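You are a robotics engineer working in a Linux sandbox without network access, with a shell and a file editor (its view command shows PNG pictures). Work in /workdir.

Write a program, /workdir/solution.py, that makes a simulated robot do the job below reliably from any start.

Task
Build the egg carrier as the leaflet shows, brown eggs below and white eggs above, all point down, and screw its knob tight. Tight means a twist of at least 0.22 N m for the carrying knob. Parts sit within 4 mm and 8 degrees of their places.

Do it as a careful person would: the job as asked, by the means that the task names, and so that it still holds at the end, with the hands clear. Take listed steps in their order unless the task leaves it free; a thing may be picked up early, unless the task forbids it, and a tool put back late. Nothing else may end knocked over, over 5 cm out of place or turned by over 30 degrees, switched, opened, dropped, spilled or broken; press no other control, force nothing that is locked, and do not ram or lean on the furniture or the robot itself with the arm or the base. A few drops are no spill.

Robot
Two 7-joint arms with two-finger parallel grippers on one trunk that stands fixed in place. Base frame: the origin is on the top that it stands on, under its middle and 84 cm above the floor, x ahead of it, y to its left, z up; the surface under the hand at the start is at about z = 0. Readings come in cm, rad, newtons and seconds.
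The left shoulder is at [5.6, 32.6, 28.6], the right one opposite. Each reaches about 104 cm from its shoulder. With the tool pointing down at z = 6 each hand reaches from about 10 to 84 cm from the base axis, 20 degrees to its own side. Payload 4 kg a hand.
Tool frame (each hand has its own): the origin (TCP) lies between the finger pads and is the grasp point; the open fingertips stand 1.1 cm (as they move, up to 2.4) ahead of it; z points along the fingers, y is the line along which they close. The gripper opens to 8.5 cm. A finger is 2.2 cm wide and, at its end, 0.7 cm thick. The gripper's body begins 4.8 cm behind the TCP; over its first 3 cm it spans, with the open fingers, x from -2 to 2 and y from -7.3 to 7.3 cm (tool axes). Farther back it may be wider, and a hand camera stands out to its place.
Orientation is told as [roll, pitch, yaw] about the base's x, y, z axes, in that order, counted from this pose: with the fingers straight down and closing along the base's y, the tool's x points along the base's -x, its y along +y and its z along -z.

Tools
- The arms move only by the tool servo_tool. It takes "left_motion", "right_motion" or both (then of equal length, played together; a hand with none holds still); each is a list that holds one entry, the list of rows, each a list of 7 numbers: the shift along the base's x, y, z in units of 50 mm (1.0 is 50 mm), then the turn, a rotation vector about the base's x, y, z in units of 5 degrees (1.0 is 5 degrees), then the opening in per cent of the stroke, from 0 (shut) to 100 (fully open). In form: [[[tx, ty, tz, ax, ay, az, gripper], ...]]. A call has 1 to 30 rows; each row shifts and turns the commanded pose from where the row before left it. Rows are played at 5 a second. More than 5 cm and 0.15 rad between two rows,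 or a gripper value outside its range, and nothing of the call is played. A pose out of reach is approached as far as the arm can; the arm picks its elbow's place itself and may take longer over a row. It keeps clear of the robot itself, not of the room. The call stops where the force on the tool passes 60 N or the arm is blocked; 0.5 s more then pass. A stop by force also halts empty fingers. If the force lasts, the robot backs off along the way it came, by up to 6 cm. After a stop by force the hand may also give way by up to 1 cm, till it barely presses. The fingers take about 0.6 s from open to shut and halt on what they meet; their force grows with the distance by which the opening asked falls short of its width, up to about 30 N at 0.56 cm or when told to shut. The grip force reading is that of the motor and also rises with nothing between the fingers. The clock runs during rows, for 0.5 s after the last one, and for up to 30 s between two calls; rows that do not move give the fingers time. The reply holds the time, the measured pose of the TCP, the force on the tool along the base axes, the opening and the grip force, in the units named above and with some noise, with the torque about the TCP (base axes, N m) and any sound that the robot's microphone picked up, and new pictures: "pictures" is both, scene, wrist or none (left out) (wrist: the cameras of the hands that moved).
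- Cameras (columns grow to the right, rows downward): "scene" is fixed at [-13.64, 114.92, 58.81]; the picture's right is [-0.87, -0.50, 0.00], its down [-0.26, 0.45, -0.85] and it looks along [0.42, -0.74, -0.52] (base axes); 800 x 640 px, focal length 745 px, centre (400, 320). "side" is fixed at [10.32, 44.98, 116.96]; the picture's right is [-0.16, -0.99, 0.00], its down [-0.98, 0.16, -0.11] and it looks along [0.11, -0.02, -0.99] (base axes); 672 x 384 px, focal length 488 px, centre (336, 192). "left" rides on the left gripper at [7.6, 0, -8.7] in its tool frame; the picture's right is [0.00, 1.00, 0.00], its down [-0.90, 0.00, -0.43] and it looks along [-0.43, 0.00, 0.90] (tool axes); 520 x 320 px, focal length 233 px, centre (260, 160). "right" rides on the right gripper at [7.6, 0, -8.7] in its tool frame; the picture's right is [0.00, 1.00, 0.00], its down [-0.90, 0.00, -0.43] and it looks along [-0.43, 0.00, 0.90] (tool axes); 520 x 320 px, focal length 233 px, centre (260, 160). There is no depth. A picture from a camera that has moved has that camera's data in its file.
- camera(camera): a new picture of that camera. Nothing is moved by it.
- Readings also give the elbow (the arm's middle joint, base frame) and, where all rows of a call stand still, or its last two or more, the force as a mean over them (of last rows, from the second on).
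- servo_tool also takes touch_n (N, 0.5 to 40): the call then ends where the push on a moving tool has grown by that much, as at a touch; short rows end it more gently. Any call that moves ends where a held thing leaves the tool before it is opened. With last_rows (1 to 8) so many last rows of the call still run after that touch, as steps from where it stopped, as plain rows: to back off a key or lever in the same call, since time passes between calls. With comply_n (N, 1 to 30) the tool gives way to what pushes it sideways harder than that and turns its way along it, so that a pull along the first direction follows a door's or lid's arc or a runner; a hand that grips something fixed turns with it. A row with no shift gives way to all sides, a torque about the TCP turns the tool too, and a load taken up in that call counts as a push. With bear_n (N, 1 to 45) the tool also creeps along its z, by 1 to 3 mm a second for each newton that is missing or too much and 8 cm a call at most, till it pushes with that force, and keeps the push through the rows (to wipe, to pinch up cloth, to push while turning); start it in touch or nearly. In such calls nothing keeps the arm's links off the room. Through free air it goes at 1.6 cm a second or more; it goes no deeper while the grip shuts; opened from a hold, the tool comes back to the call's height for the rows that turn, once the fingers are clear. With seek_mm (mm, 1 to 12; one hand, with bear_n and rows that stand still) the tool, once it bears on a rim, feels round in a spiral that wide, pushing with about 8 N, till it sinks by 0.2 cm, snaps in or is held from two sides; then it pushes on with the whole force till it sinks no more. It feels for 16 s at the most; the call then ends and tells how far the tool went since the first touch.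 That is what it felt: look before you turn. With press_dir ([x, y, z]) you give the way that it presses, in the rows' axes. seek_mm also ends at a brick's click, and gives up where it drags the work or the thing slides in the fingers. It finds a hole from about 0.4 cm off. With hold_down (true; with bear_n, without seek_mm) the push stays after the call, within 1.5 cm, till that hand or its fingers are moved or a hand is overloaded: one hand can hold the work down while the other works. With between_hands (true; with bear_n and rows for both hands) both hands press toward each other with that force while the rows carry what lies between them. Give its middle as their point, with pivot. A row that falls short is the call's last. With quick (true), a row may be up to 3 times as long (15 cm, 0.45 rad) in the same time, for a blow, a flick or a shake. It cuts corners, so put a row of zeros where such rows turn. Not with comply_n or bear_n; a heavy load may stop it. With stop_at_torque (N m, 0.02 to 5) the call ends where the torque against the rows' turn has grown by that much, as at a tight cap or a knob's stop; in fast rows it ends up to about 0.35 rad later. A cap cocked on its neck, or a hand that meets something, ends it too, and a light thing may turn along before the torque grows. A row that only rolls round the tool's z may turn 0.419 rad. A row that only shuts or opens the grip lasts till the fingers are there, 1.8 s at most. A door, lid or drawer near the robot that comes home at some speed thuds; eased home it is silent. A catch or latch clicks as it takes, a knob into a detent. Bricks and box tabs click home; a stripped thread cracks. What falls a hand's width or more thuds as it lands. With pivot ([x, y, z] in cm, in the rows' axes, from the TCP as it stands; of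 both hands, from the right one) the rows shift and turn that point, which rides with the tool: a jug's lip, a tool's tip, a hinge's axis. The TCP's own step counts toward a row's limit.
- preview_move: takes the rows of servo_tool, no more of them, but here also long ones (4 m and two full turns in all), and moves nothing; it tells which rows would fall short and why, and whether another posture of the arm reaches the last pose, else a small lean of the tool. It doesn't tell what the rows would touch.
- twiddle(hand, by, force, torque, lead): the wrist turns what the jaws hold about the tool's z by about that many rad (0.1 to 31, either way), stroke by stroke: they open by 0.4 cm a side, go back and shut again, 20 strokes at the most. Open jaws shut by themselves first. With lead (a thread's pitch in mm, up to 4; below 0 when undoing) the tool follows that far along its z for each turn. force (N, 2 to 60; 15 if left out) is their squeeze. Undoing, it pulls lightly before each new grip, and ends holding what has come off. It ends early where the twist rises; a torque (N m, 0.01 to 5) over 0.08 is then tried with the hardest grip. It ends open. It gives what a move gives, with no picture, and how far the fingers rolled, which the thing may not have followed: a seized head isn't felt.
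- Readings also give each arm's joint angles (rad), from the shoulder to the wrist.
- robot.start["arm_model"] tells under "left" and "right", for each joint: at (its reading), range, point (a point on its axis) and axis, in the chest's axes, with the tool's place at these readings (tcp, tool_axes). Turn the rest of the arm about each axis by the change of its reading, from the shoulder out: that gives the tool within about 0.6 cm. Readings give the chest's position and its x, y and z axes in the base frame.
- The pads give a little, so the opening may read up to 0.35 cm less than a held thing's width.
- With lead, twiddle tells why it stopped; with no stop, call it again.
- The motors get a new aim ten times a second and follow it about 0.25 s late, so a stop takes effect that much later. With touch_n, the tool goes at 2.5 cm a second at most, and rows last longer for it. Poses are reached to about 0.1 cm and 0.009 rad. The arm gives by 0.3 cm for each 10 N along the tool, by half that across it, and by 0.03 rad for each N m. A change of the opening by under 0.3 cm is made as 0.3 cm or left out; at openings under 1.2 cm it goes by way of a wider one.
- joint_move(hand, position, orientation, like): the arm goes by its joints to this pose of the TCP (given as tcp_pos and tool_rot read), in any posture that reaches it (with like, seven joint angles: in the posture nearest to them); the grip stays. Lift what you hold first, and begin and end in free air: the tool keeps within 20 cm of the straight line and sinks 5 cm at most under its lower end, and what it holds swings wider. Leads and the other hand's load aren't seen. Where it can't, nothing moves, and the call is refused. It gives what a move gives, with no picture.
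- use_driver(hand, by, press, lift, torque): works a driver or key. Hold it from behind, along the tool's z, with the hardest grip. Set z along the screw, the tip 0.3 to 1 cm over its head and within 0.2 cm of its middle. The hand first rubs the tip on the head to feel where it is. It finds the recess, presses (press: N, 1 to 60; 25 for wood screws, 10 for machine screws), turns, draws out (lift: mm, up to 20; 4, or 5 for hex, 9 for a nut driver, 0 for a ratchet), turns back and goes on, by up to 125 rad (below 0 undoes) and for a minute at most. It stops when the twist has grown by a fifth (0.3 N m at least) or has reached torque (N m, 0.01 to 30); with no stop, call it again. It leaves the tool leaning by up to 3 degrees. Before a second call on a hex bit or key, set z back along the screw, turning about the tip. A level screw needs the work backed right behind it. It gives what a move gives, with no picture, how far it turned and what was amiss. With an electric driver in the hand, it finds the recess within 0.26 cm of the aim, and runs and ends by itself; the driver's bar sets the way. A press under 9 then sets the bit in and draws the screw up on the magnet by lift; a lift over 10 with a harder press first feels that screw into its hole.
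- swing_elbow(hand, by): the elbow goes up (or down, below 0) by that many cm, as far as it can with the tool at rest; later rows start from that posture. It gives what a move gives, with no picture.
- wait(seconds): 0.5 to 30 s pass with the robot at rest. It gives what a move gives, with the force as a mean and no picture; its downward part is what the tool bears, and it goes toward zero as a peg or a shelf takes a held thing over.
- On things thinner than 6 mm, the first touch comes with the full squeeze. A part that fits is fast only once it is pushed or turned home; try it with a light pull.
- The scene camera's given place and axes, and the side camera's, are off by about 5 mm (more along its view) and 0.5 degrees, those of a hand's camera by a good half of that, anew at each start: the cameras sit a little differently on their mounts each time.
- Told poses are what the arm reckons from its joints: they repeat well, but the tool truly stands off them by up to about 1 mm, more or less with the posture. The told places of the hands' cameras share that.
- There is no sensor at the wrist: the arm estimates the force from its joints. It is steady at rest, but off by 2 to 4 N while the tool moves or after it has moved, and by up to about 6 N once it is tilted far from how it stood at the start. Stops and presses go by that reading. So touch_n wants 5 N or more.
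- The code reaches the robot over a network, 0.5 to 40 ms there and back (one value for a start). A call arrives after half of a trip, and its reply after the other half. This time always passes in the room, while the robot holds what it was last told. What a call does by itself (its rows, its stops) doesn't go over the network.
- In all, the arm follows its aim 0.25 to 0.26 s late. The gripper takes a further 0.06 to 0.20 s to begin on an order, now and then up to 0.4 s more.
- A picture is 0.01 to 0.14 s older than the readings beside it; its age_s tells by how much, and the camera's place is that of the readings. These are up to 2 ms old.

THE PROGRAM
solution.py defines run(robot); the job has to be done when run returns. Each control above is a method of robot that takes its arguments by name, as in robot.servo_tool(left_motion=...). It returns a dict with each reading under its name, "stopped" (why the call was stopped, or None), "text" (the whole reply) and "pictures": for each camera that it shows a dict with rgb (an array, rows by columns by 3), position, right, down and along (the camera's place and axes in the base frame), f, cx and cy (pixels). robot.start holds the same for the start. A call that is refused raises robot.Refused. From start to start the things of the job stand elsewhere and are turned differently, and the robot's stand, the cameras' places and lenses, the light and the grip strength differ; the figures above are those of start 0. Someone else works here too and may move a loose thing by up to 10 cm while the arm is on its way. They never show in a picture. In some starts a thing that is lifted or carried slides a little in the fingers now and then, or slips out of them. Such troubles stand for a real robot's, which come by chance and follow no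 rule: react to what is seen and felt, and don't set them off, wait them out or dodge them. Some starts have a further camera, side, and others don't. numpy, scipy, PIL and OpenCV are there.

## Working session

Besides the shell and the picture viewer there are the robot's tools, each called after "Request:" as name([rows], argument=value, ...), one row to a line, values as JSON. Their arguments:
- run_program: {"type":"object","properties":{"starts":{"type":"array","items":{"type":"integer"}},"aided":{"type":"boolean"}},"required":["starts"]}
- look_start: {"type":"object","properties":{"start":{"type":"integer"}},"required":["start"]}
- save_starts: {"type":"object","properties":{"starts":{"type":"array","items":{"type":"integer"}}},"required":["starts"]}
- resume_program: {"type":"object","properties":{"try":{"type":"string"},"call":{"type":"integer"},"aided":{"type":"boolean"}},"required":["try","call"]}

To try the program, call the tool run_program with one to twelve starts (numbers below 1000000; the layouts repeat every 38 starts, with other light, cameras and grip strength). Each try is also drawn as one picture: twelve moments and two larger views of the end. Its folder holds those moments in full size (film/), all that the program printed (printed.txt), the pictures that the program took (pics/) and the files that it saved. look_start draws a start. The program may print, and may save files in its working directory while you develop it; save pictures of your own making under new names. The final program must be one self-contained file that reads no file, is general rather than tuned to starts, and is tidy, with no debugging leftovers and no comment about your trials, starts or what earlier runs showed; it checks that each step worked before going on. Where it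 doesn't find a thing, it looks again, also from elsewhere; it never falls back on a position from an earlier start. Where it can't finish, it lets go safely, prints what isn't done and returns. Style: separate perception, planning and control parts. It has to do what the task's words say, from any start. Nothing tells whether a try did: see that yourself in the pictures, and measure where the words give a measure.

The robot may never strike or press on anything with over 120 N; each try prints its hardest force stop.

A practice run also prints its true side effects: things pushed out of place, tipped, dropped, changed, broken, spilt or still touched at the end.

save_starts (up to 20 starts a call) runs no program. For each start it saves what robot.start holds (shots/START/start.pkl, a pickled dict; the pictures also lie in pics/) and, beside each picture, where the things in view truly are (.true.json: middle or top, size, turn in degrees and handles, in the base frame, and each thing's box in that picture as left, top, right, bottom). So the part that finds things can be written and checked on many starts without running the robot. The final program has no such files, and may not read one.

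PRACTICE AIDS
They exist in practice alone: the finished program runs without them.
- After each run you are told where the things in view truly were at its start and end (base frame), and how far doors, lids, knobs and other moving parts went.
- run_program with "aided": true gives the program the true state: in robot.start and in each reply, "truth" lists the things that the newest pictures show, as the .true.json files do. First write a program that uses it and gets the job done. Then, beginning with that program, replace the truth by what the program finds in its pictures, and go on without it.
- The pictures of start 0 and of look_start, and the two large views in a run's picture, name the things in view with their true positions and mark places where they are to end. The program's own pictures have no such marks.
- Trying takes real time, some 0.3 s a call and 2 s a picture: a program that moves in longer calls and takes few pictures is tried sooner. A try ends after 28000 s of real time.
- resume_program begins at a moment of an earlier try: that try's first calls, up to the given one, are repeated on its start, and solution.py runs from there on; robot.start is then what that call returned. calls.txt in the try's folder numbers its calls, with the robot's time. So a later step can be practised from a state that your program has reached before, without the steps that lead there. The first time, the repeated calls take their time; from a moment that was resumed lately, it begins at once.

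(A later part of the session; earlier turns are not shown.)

View /workdir/view/leaf0.png

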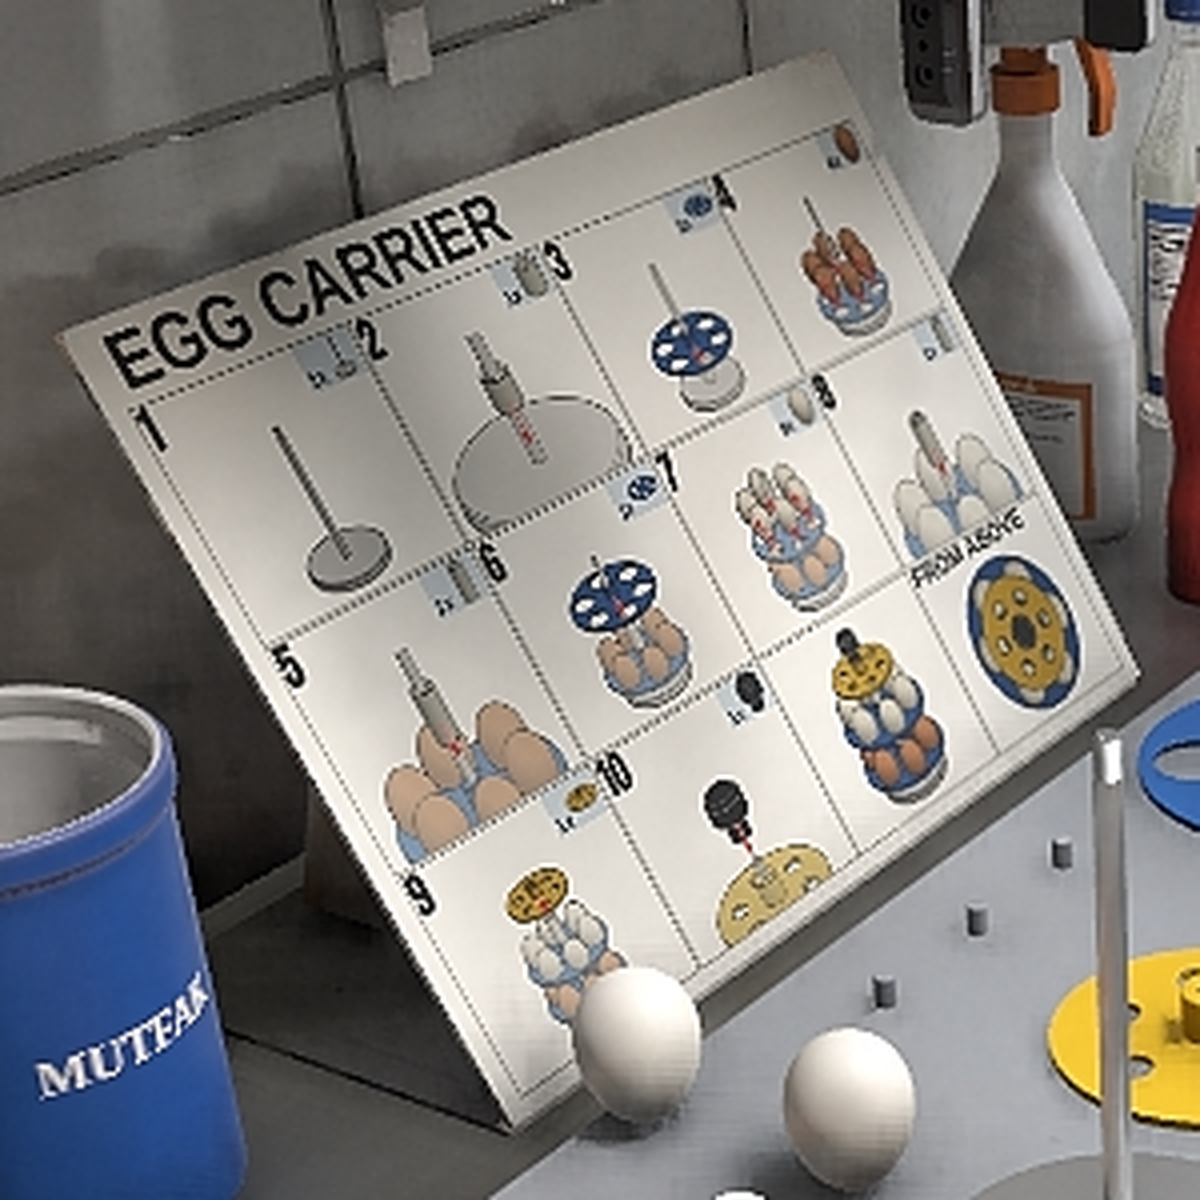

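View /workdir/view/sc0.png

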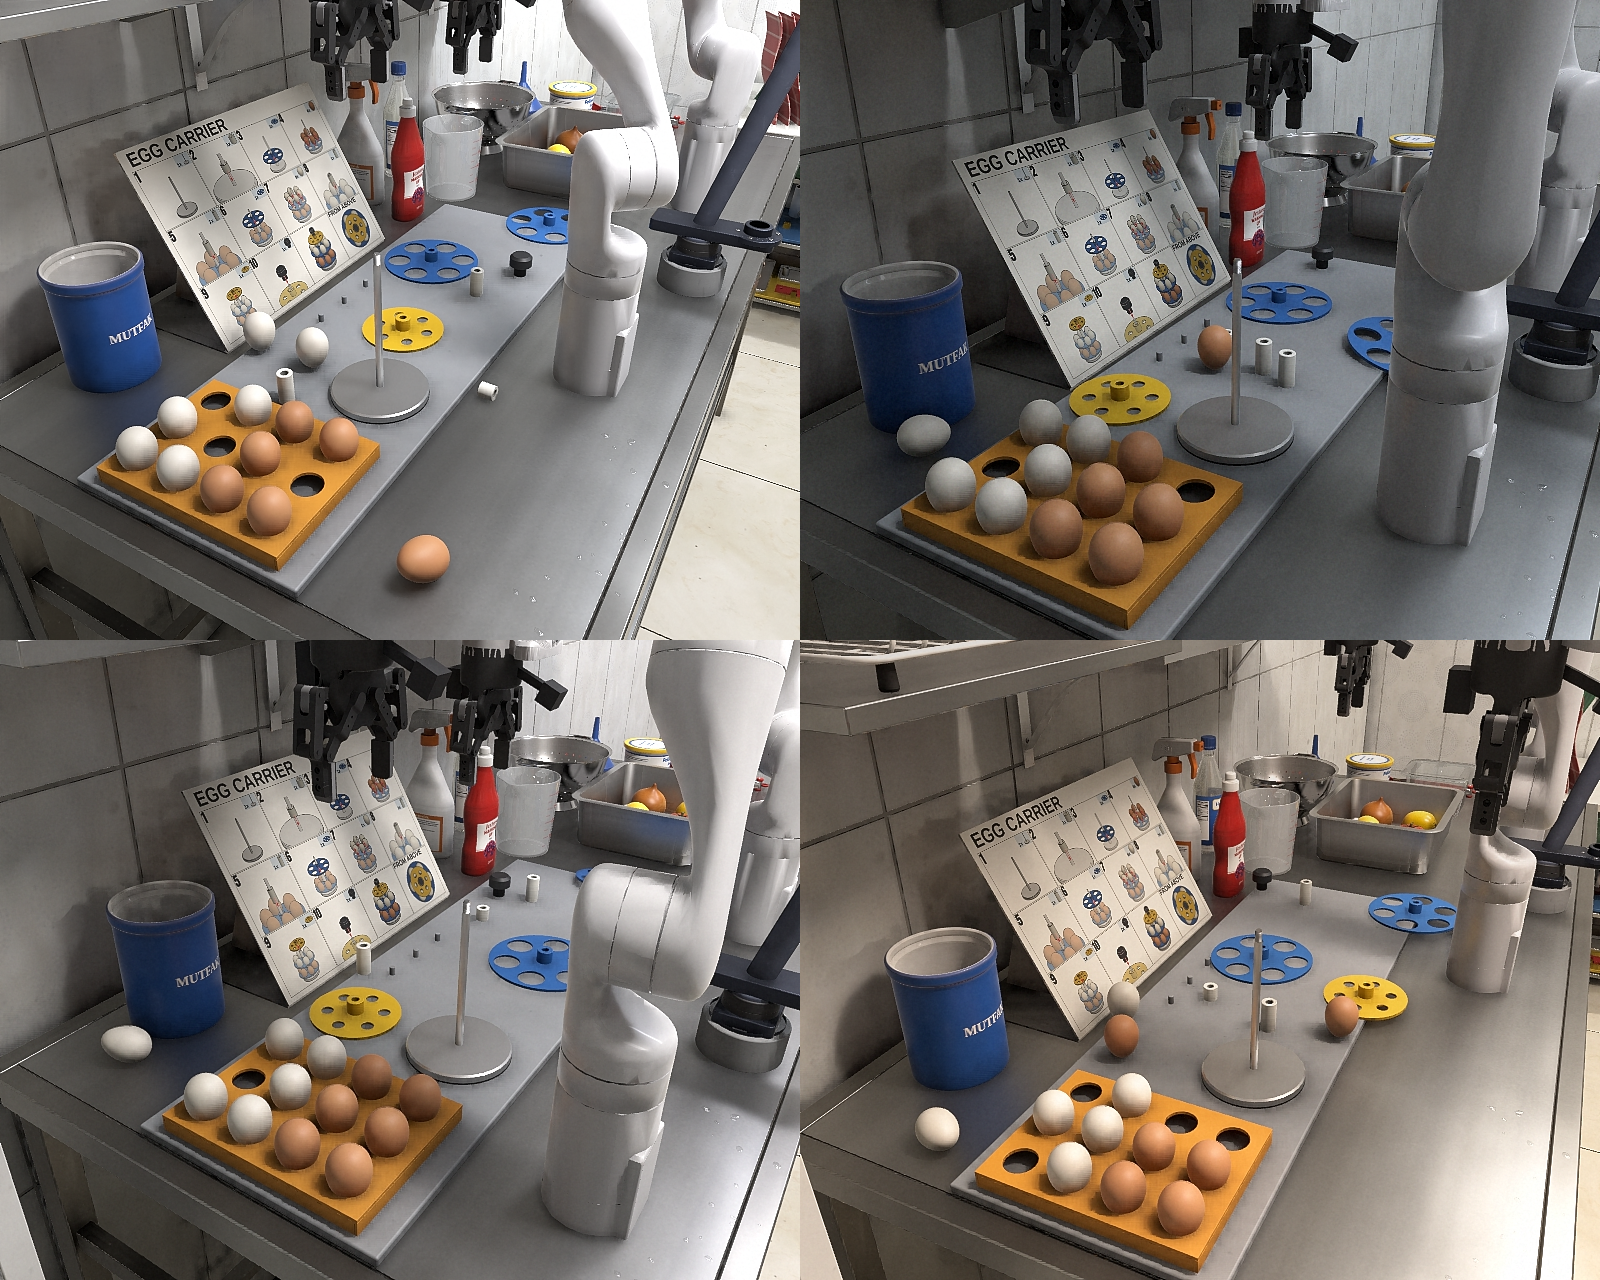

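View /workdir/view/sc4.png

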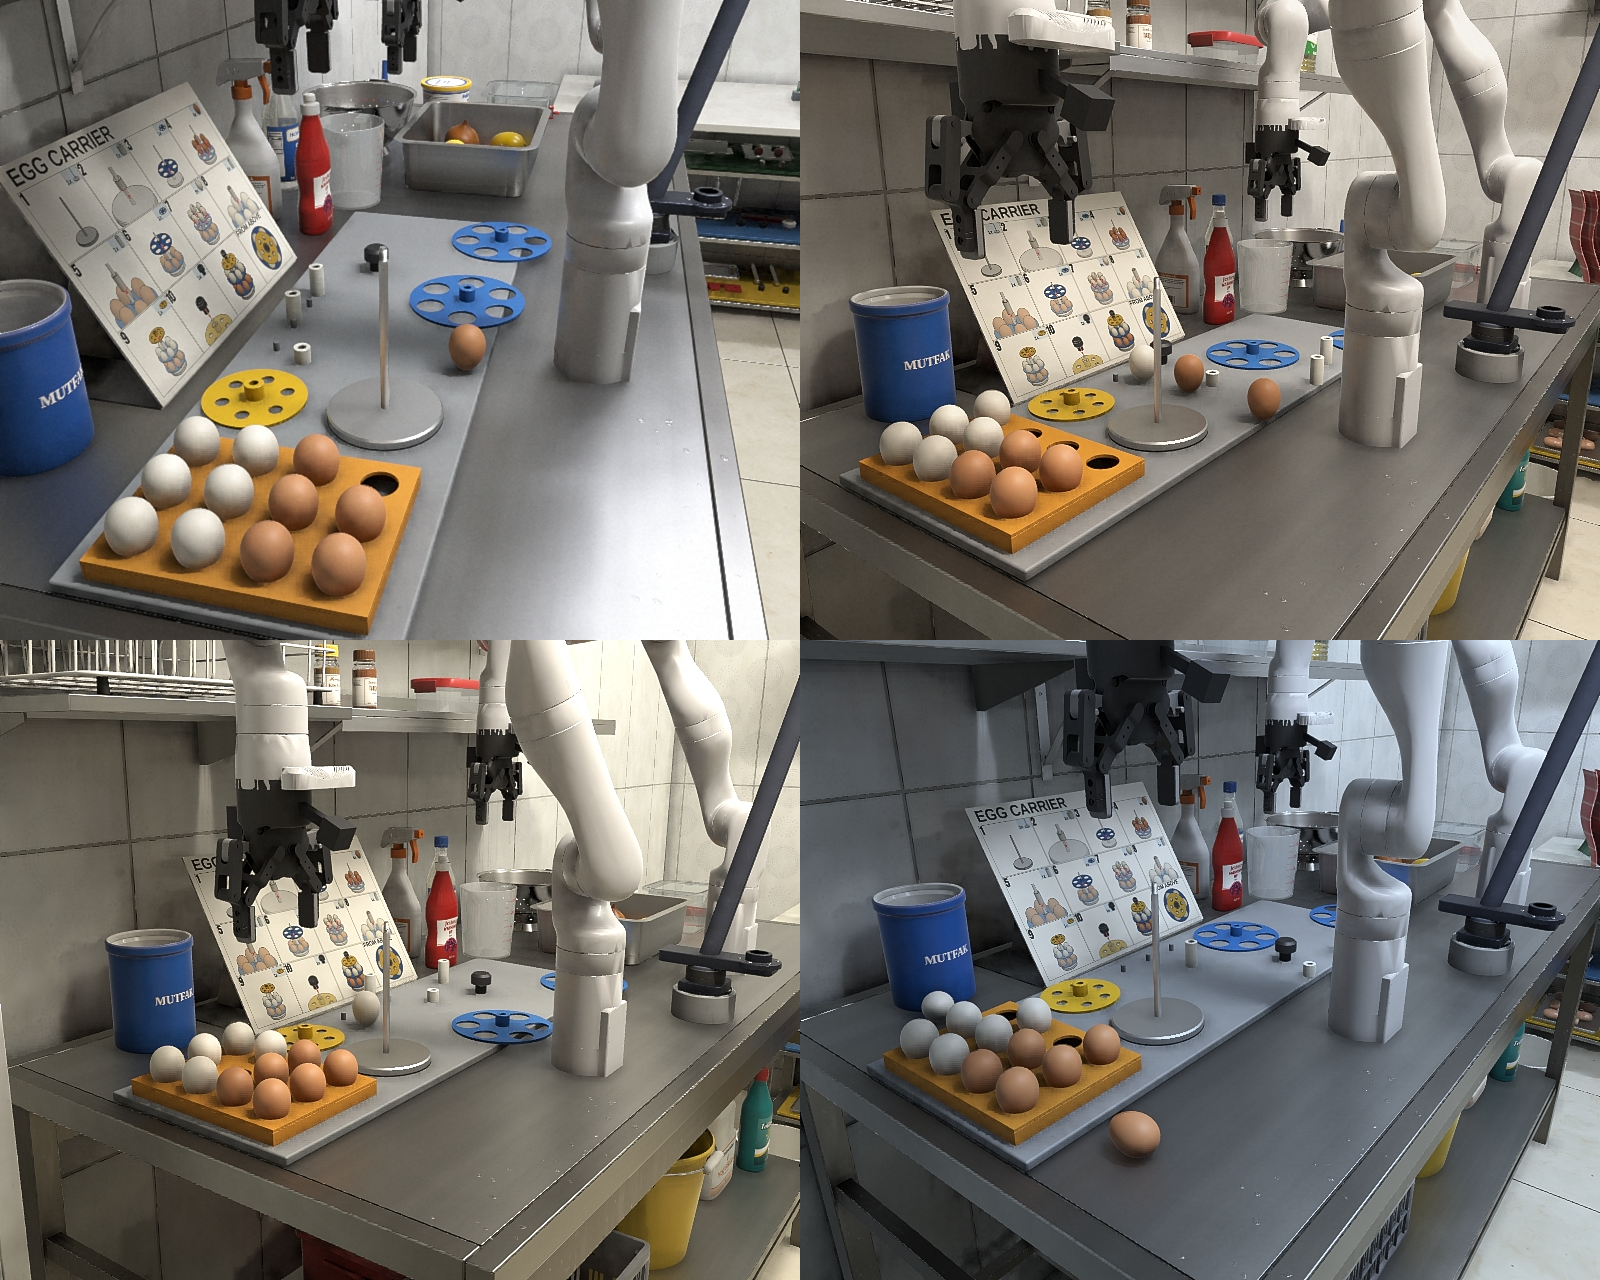

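View /workdir/view/sc8.png

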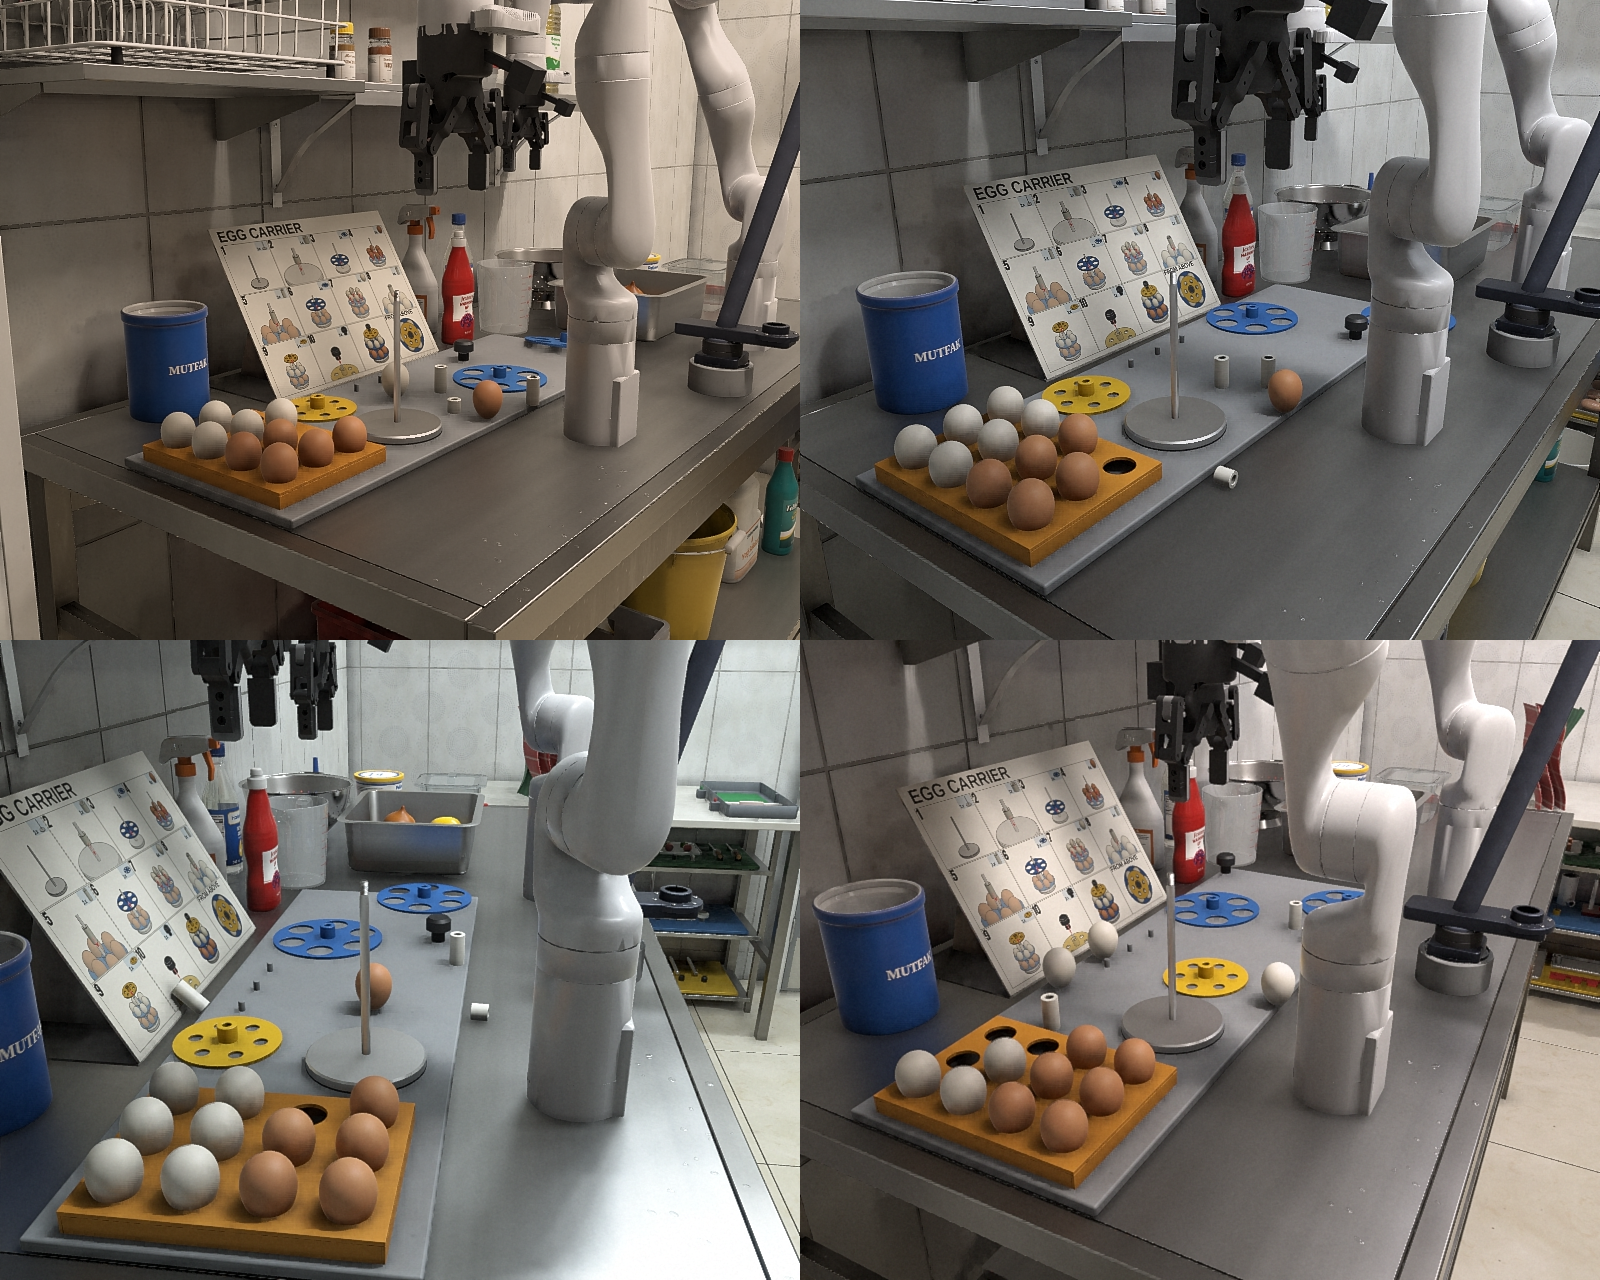

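```bash
cd /workdir; cat > tools_truth.py <<'E'
import json,glob,pickle,numpy as np
def truth(s):
    th={}
    for f in sorted(glob.glob(f'shots/{s}/pics/*.true.json')):
        for t in json.load(open(f))['things']:
            th[(t['name'],tuple(t['centre']))]=t
    return list(th.values())
def start(s): return pickle.load(open(f'shots/{s}/start.pkl','rb'))
E
python3 -c "
from tools_truth import *
from collections import Counter
for s in range(38):
    T=truth(s); d=start(s)
    print(s,list(d['pictures']),'L',d['left_tcp_pos'],d['left_tool_rot'][2],'R',d['right_tcp_pos'],d['right_tool_rot'][2],'sh',d['arm_model']['left']['point'][0],d['chest position'], dict(Counter(t['name'] for t in T)))
"
```

```text
0 ['scene', 'right', 'left', 'side'] L [35.26, 41.36, 36.79] -0.002 R [37.11, 6.24, 32.13] 0.0 sh [6.0, 33.0, -12.83] [-0.0, -0.01, 28.6] {'short spacer': 1, 'egg plate': 2, 'brown egg': 6, 'long spacer': 1, 'white egg': 6}
1 ['scene', 'right', 'left', 'side'] L [33.93, 42.49, 36.83] 0.0 R [37.67, 0.23, 27.97] -0.002 sh [6.0, 33.0, -12.83] [-0.01, -0.01, 28.61] {'short spacer': 1, 'egg plate': 2, 'brown egg': 6, 'long spacer': 1, 'white egg': 6}
2 ['scene', 'right', 'left', 'side'] L [36.45, 28.05, 34.1] 0.0 R [37.61, -1.45, 28.2] 0.002 sh [6.0, 33.0, -12.83] [0.01, -0.0, 28.58] {'short spacer': 1, 'egg plate': 2, 'brown egg': 6, 'long spacer': 1, 'white egg': 6}
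3 ['scene', 'right', 'left', 'side'] L [6.19, 67.5, 36.19] 0.0 R [37.61, 0.28, 31.89] 0.0 sh [6.0, 33.0, -12.83] [0.0, -0.0, 28.59] {'short spacer': 1, 'egg plate': 2, 'brown egg': 6, 'long spacer': 1, 'white egg': 6}
4 ['scene', 'right', 'left', 'side'] L [34.89, 49.46, 36.82] 0.002 R [37.61, 0.4, 28.51] 0.0 sh [6.0, 33.0, -12.83] [-0.01, 0.02, 28.58] {'short spacer': 1, 'egg plate': 2, 'brown egg': 6, 'long spacer': 1, 'white egg': 6}
5 ['scene', 'right', 'left', 'side'] L [20.36, 77.36, 29.37] 0.0 R [37.2, 5.47, 23.85] 0.0 sh [6.0, 33.0, -12.83] [0.01, 0.02, 28.58] {'short spacer': 1, 'egg plate': 2, 'brown egg': 6, 'long spacer': 1, 'white egg': 6}
6 ['scene', 'right', 'left', 'side'] L [20.87, 78.18, 25.86] -0.002 R [37.11, 6.24, 31.36] 0.0 sh [6.0, 33.0, -12.83] [-0.01, -0.01, 28.58] {'short spacer': 1, 'egg plate': 2, 'brown egg': 6, 'long spacer': 1, 'white egg': 6}
7 ['scene', 'right', 'left', 'side'] L [16.33, 65.69, 33.68] 0.0 R [37.36, 3.6, 23.82] 0.0 sh [6.0, 33.0, -12.83] [0.01, 0.02, 28.58] {'short spacer': 1, 'egg plate': 2, 'brown egg': 6, 'long spacer': 1, 'white egg': 6}
8 ['scene', 'right', 'left', 'side'] L [6.56, 67.94, 36.78] 0.0 R [37.62, 1.28, 35.69] -0.001 sh [6.0, 33.0, -12.83] [0.03, 0.01, 28.56] {'short spacer': 1, 'egg plate': 2, 'brown egg': 6, 'long spacer': 1, 'white egg': 6}
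9 ['scene', 'right', 'left', 'side'] L [6.61, 67.98, 36.76] 0.0 R [37.04, 6.36, 31.39] -0.003 sh [6.0, 33.0, -12.83] [0.01, -0.0, 28.58] {'short spacer': 1, 'egg plate': 2, 'brown egg': 6, 'long spacer': 1, 'white egg': 6}
10 ['scene', 'right', 'left', 'side'] L [34.04, 42.35, 36.7] -0.002 R [37.36, 4.05, 31.96] -0.002 sh [6.0, 33.0, -12.83] [0.0, 0.01, 28.57] {'short spacer': 1, 'egg plate': 2, 'brown egg': 6, 'long spacer': 1, 'white egg': 6}
11 ['scene', 'right', 'left', 'side'] L [25.16, 27.96, 30.39] 0.0 R [37.36, 4.73, 31.88] 0.0 sh [6.0, 33.0, -12.83] [0.01, 0.0, 28.59] {'short spacer': 1, 'egg plate': 2, 'brown egg': 6, 'long spacer': 1, 'white egg': 6}
12 ['scene', 'right', 'left', 'side'] L [33.4, 42.8, 36.78] 0.0 R [37.3, 4.66, 29.8] 0.0 sh [6.0, 33.0, -12.83] [0.01, -0.0, 28.58] {'short spacer': 1, 'egg plate': 2, 'brown egg': 6, 'long spacer': 1, 'white egg': 6}
13 ['scene', 'right', 'left', 'side'] L [16.75, 66.25, 36.81] 0.0 R [37.59, 1.34, 29.96] 0.0 sh [6.0, 33.0, -12.83] [0.0, 0.0, 28.57] {'short spacer': 1, 'egg plate': 2, 'brown egg': 6, 'long spacer': 1, 'white egg': 6}
14 ['scene', 'right', 'left', 'side'] L [22.83, 76.52, 25.89] 0.0 R [37.38, 3.96, 23.81] 0.0 sh [6.0, 33.0, -12.83] [0.01, -0.01, 28.58] {'short spacer': 1, 'egg plate': 2, 'brown egg': 6, 'long spacer': 1, 'white egg': 6}
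15 ['scene', 'right', 'left', 'side'] L [33.99, 52.67, 36.85] 0.005 R [36.99, 7.15, 35.78] -0.002 sh [6.0, 33.0, -12.83] [0.01, -0.0, 28.58] {'short spacer': 1, 'egg plate': 2, 'brown egg': 6, 'long spacer': 1, 'white egg': 6}
16 ['scene', 'right', 'left', 'side'] L [16.79, 66.27, 36.87] 0.0 R [36.88, 7.35, 27.15] 0.0 sh [6.0, 33.0, -12.83] [0.01, -0.0, 28.58] {'short spacer': 1, 'egg plate': 2, 'brown egg': 6, 'long spacer': 1, 'white egg': 6}
17 ['scene', 'right', 'left', 'side'] L [20.35, 77.44, 30.88] 0.0 R [37.06, 6.53, 23.84] -0.001 sh [6.0, 33.0, -12.83] [-0.0, -0.01, 28.58] {'short spacer': 1, 'egg plate': 2, 'brown egg': 6, 'long spacer': 1, 'white egg': 6}
18 ['scene', 'right', 'left', 'side'] L [16.8, 66.23, 35.0] 0.002 R [37.02, 6.44, 31.85] 0.0 sh [6.0, 33.0, -12.83] [-0.01, 0.01, 28.58] {'short spacer': 1, 'egg plate': 2, 'brown egg': 6, 'long spacer': 1, 'white egg': 6}
19 ['scene', 'right', 'left', 'side'] L [35.05, 41.56, 36.84] 0.0 R [37.58, 2.03, 30.61] 0.0 sh [6.0, 33.0, -12.83] [0.0, 0.02, 28.59] {'short spacer': 1, 'egg plate': 2, 'brown egg': 6, 'long spacer': 1, 'white egg': 6}
20 ['scene', 'right', 'left', 'side'] L [32.38, 43.65, 36.68] 0.002 R [37.6, 2.51, 36.21] 0.0 sh [6.0, 33.0, -12.83] [-0.01, -0.0, 28.58] {'short spacer': 1, 'egg plate': 2, 'brown egg': 6, 'long spacer': 1, 'white egg': 6}
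21 ['scene', 'right', 'left', 'side'] L [6.2, 67.7, 35.99] 0.0 R [36.9, 7.4, 27.37] 0.0 sh [6.0, 33.0, -12.83] [0.02, 0.0, 28.59] {'short spacer': 1, 'egg plate': 2, 'brown egg': 6, 'long spacer': 1, 'white egg': 6}
22 ['scene', 'right', 'left', 'side'] L [20.36, 77.41, 28.28] 0.0 R [37.39, 4.38, 28.73] 0.0 sh [6.0, 33.0, -12.83] [-0.03, -0.0, 28.59] {'short spacer': 1, 'egg plate': 2, 'brown egg': 6, 'long spacer': 1, 'white egg': 6}
23 ['scene', 'right', 'left', 'side'] L [6.57, 68.0, 36.79] -0.006 R [37.58, 0.77, 29.66] 0.0 sh [6.0, 33.0, -12.83] [0.0, 0.0, 28.58] {'short spacer': 1, 'egg plate': 2, 'brown egg': 6, 'long spacer': 1, 'white egg': 6}
24 ['scene', 'right', 'left', 'side'] L [20.34, 77.45, 29.77] 0.0 R [37.63, 0.39, 32.73] 0.0 sh [6.0, 33.0, -12.83] [-0.01, 0.01, 28.58] {'short spacer': 1, 'egg plate': 2, 'brown egg': 6, 'long spacer': 1, 'white egg': 6}
25 ['scene', 'right', 'left', 'side'] L [6.28, 67.59, 36.83] -0.002 R [37.03, 6.79, 23.85] 0.0 sh [6.0, 33.0, -12.83] [-0.0, 0.01, 28.59] {'short spacer': 1, 'egg plate': 2, 'brown egg': 6, 'long spacer': 1, 'white egg': 6}
26 ['scene', 'right', 'left', 'side'] L [6.58, 68.0, 30.8] 0.002 R [37.48, 3.28, 33.36] 0.0 sh [6.0, 33.0, -12.83] [-0.0, -0.01, 28.56] {'short spacer': 1, 'egg plate': 2, 'brown egg': 6, 'long spacer': 1, 'white egg': 6}
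27 ['scene', 'right', 'left', 'side'] L [20.3, 77.73, 25.9] 0.0 R [37.32, 4.65, 27.71] 0.0 sh [6.0, 33.0, -12.83] [0.02, 0.0, 28.57] {'short spacer': 1, 'egg plate': 2, 'brown egg': 6, 'long spacer': 1, 'white egg': 6}
28 ['scene', 'right', 'left', 'side'] L [34.14, 52.67, 36.82] 0.0 R [37.03, 6.68, 23.83] 0.0 sh [6.0, 33.0, -12.83] [0.01, 0.01, 28.58] {'short spacer': 1, 'egg plate': 2, 'brown egg': 6, 'long spacer': 1, 'white egg': 6}
29 ['scene', 'right', 'left', 'side'] L [20.33, 77.43, 29.32] 0.0 R [37.37, -33.53, 29.36] 0.0 sh [6.0, 33.0, -12.83] [0.0, 0.0, 28.58] {'short spacer': 1, 'egg plate': 2, 'brown egg': 6, 'long spacer': 1, 'white egg': 6}
30 ['scene', 'right', 'left', 'side'] L [35.95, 51.35, 26.58] 0.002 R [37.64, 0.97, 26.5] 0.0 sh [6.0, 33.0, -12.83] [0.0, 0.02, 28.59] {'short spacer': 1, 'egg plate': 2, 'brown egg': 6, 'long spacer': 1, 'white egg': 6}
31 ['scene', 'right', 'left', 'side'] L [6.45, 80.18, 27.03] 0.0 R [37.14, 5.95, 32.26] 0.0 sh [6.0, 33.0, -12.83] [-0.0, -0.01, 28.58] {'short spacer': 1, 'egg plate': 2, 'brown egg': 6, 'long spacer': 1, 'white egg': 6}
32 ['scene', 'right', 'left', 'side'] L [35.09, 41.51, 36.84] 0.0 R [36.93, 7.18, 29.22] 0.0 sh [6.0, 33.0, -12.83] [0.01, -0.01, 28.59] {'short spacer': 1, 'egg plate': 2, 'brown egg': 6, 'long spacer': 1, 'white egg': 6}
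33 ['scene', 'right', 'left', 'side'] L [6.64, 68.06, 36.89] -0.002 R [37.1, 6.29, 33.61] 0.0 sh [6.0, 33.0, -12.83] [0.0, 0.01, 28.56] {'short spacer': 1, 'egg plate': 2, 'brown egg': 6, 'long spacer': 1, 'white egg': 6}
34 ['scene', 'right', 'left', 'side'] L [33.43, 42.84, 36.56] 0.0 R [37.24, 5.35, 33.0] 0.0 sh [6.0, 33.0, -12.83] [-0.01, -0.01, 28.59] {'short spacer': 1, 'egg plate': 2, 'brown egg': 6, 'long spacer': 1, 'white egg': 6}
35 ['scene', 'right', 'left', 'side'] L [36.66, 40.11, 34.01] 0.0 R [37.5, 2.98, 28.02] 0.0 sh [6.0, 33.0, -12.83] [-0.0, 0.0, 28.59] {'short spacer': 1, 'egg plate': 2, 'brown egg': 6, 'long spacer': 1, 'white egg': 6}
36 ['scene', 'right', 'left', 'side'] L [35.06, 51.98, 36.84] 0.0 R [37.69, 0.1, 28.58] -0.002 sh [6.0, 33.0, -12.83] [-0.02, 0.01, 28.59] {'short spacer': 1, 'egg plate': 2, 'brown egg': 6, 'long spacer': 1, 'white egg': 6}
37 ['scene', 'right', 'left', 'side'] L [6.18, 67.6, 36.77] 0.0 R [37.47, 3.07, 30.42] 0.0 sh [6.0, 33.0, -12.83] [0.01, 0.02, 28.58] {'short spacer': 1, 'egg plate': 2, 'brown egg': 6, 'long spacer': 1, 'white egg': 6}
```

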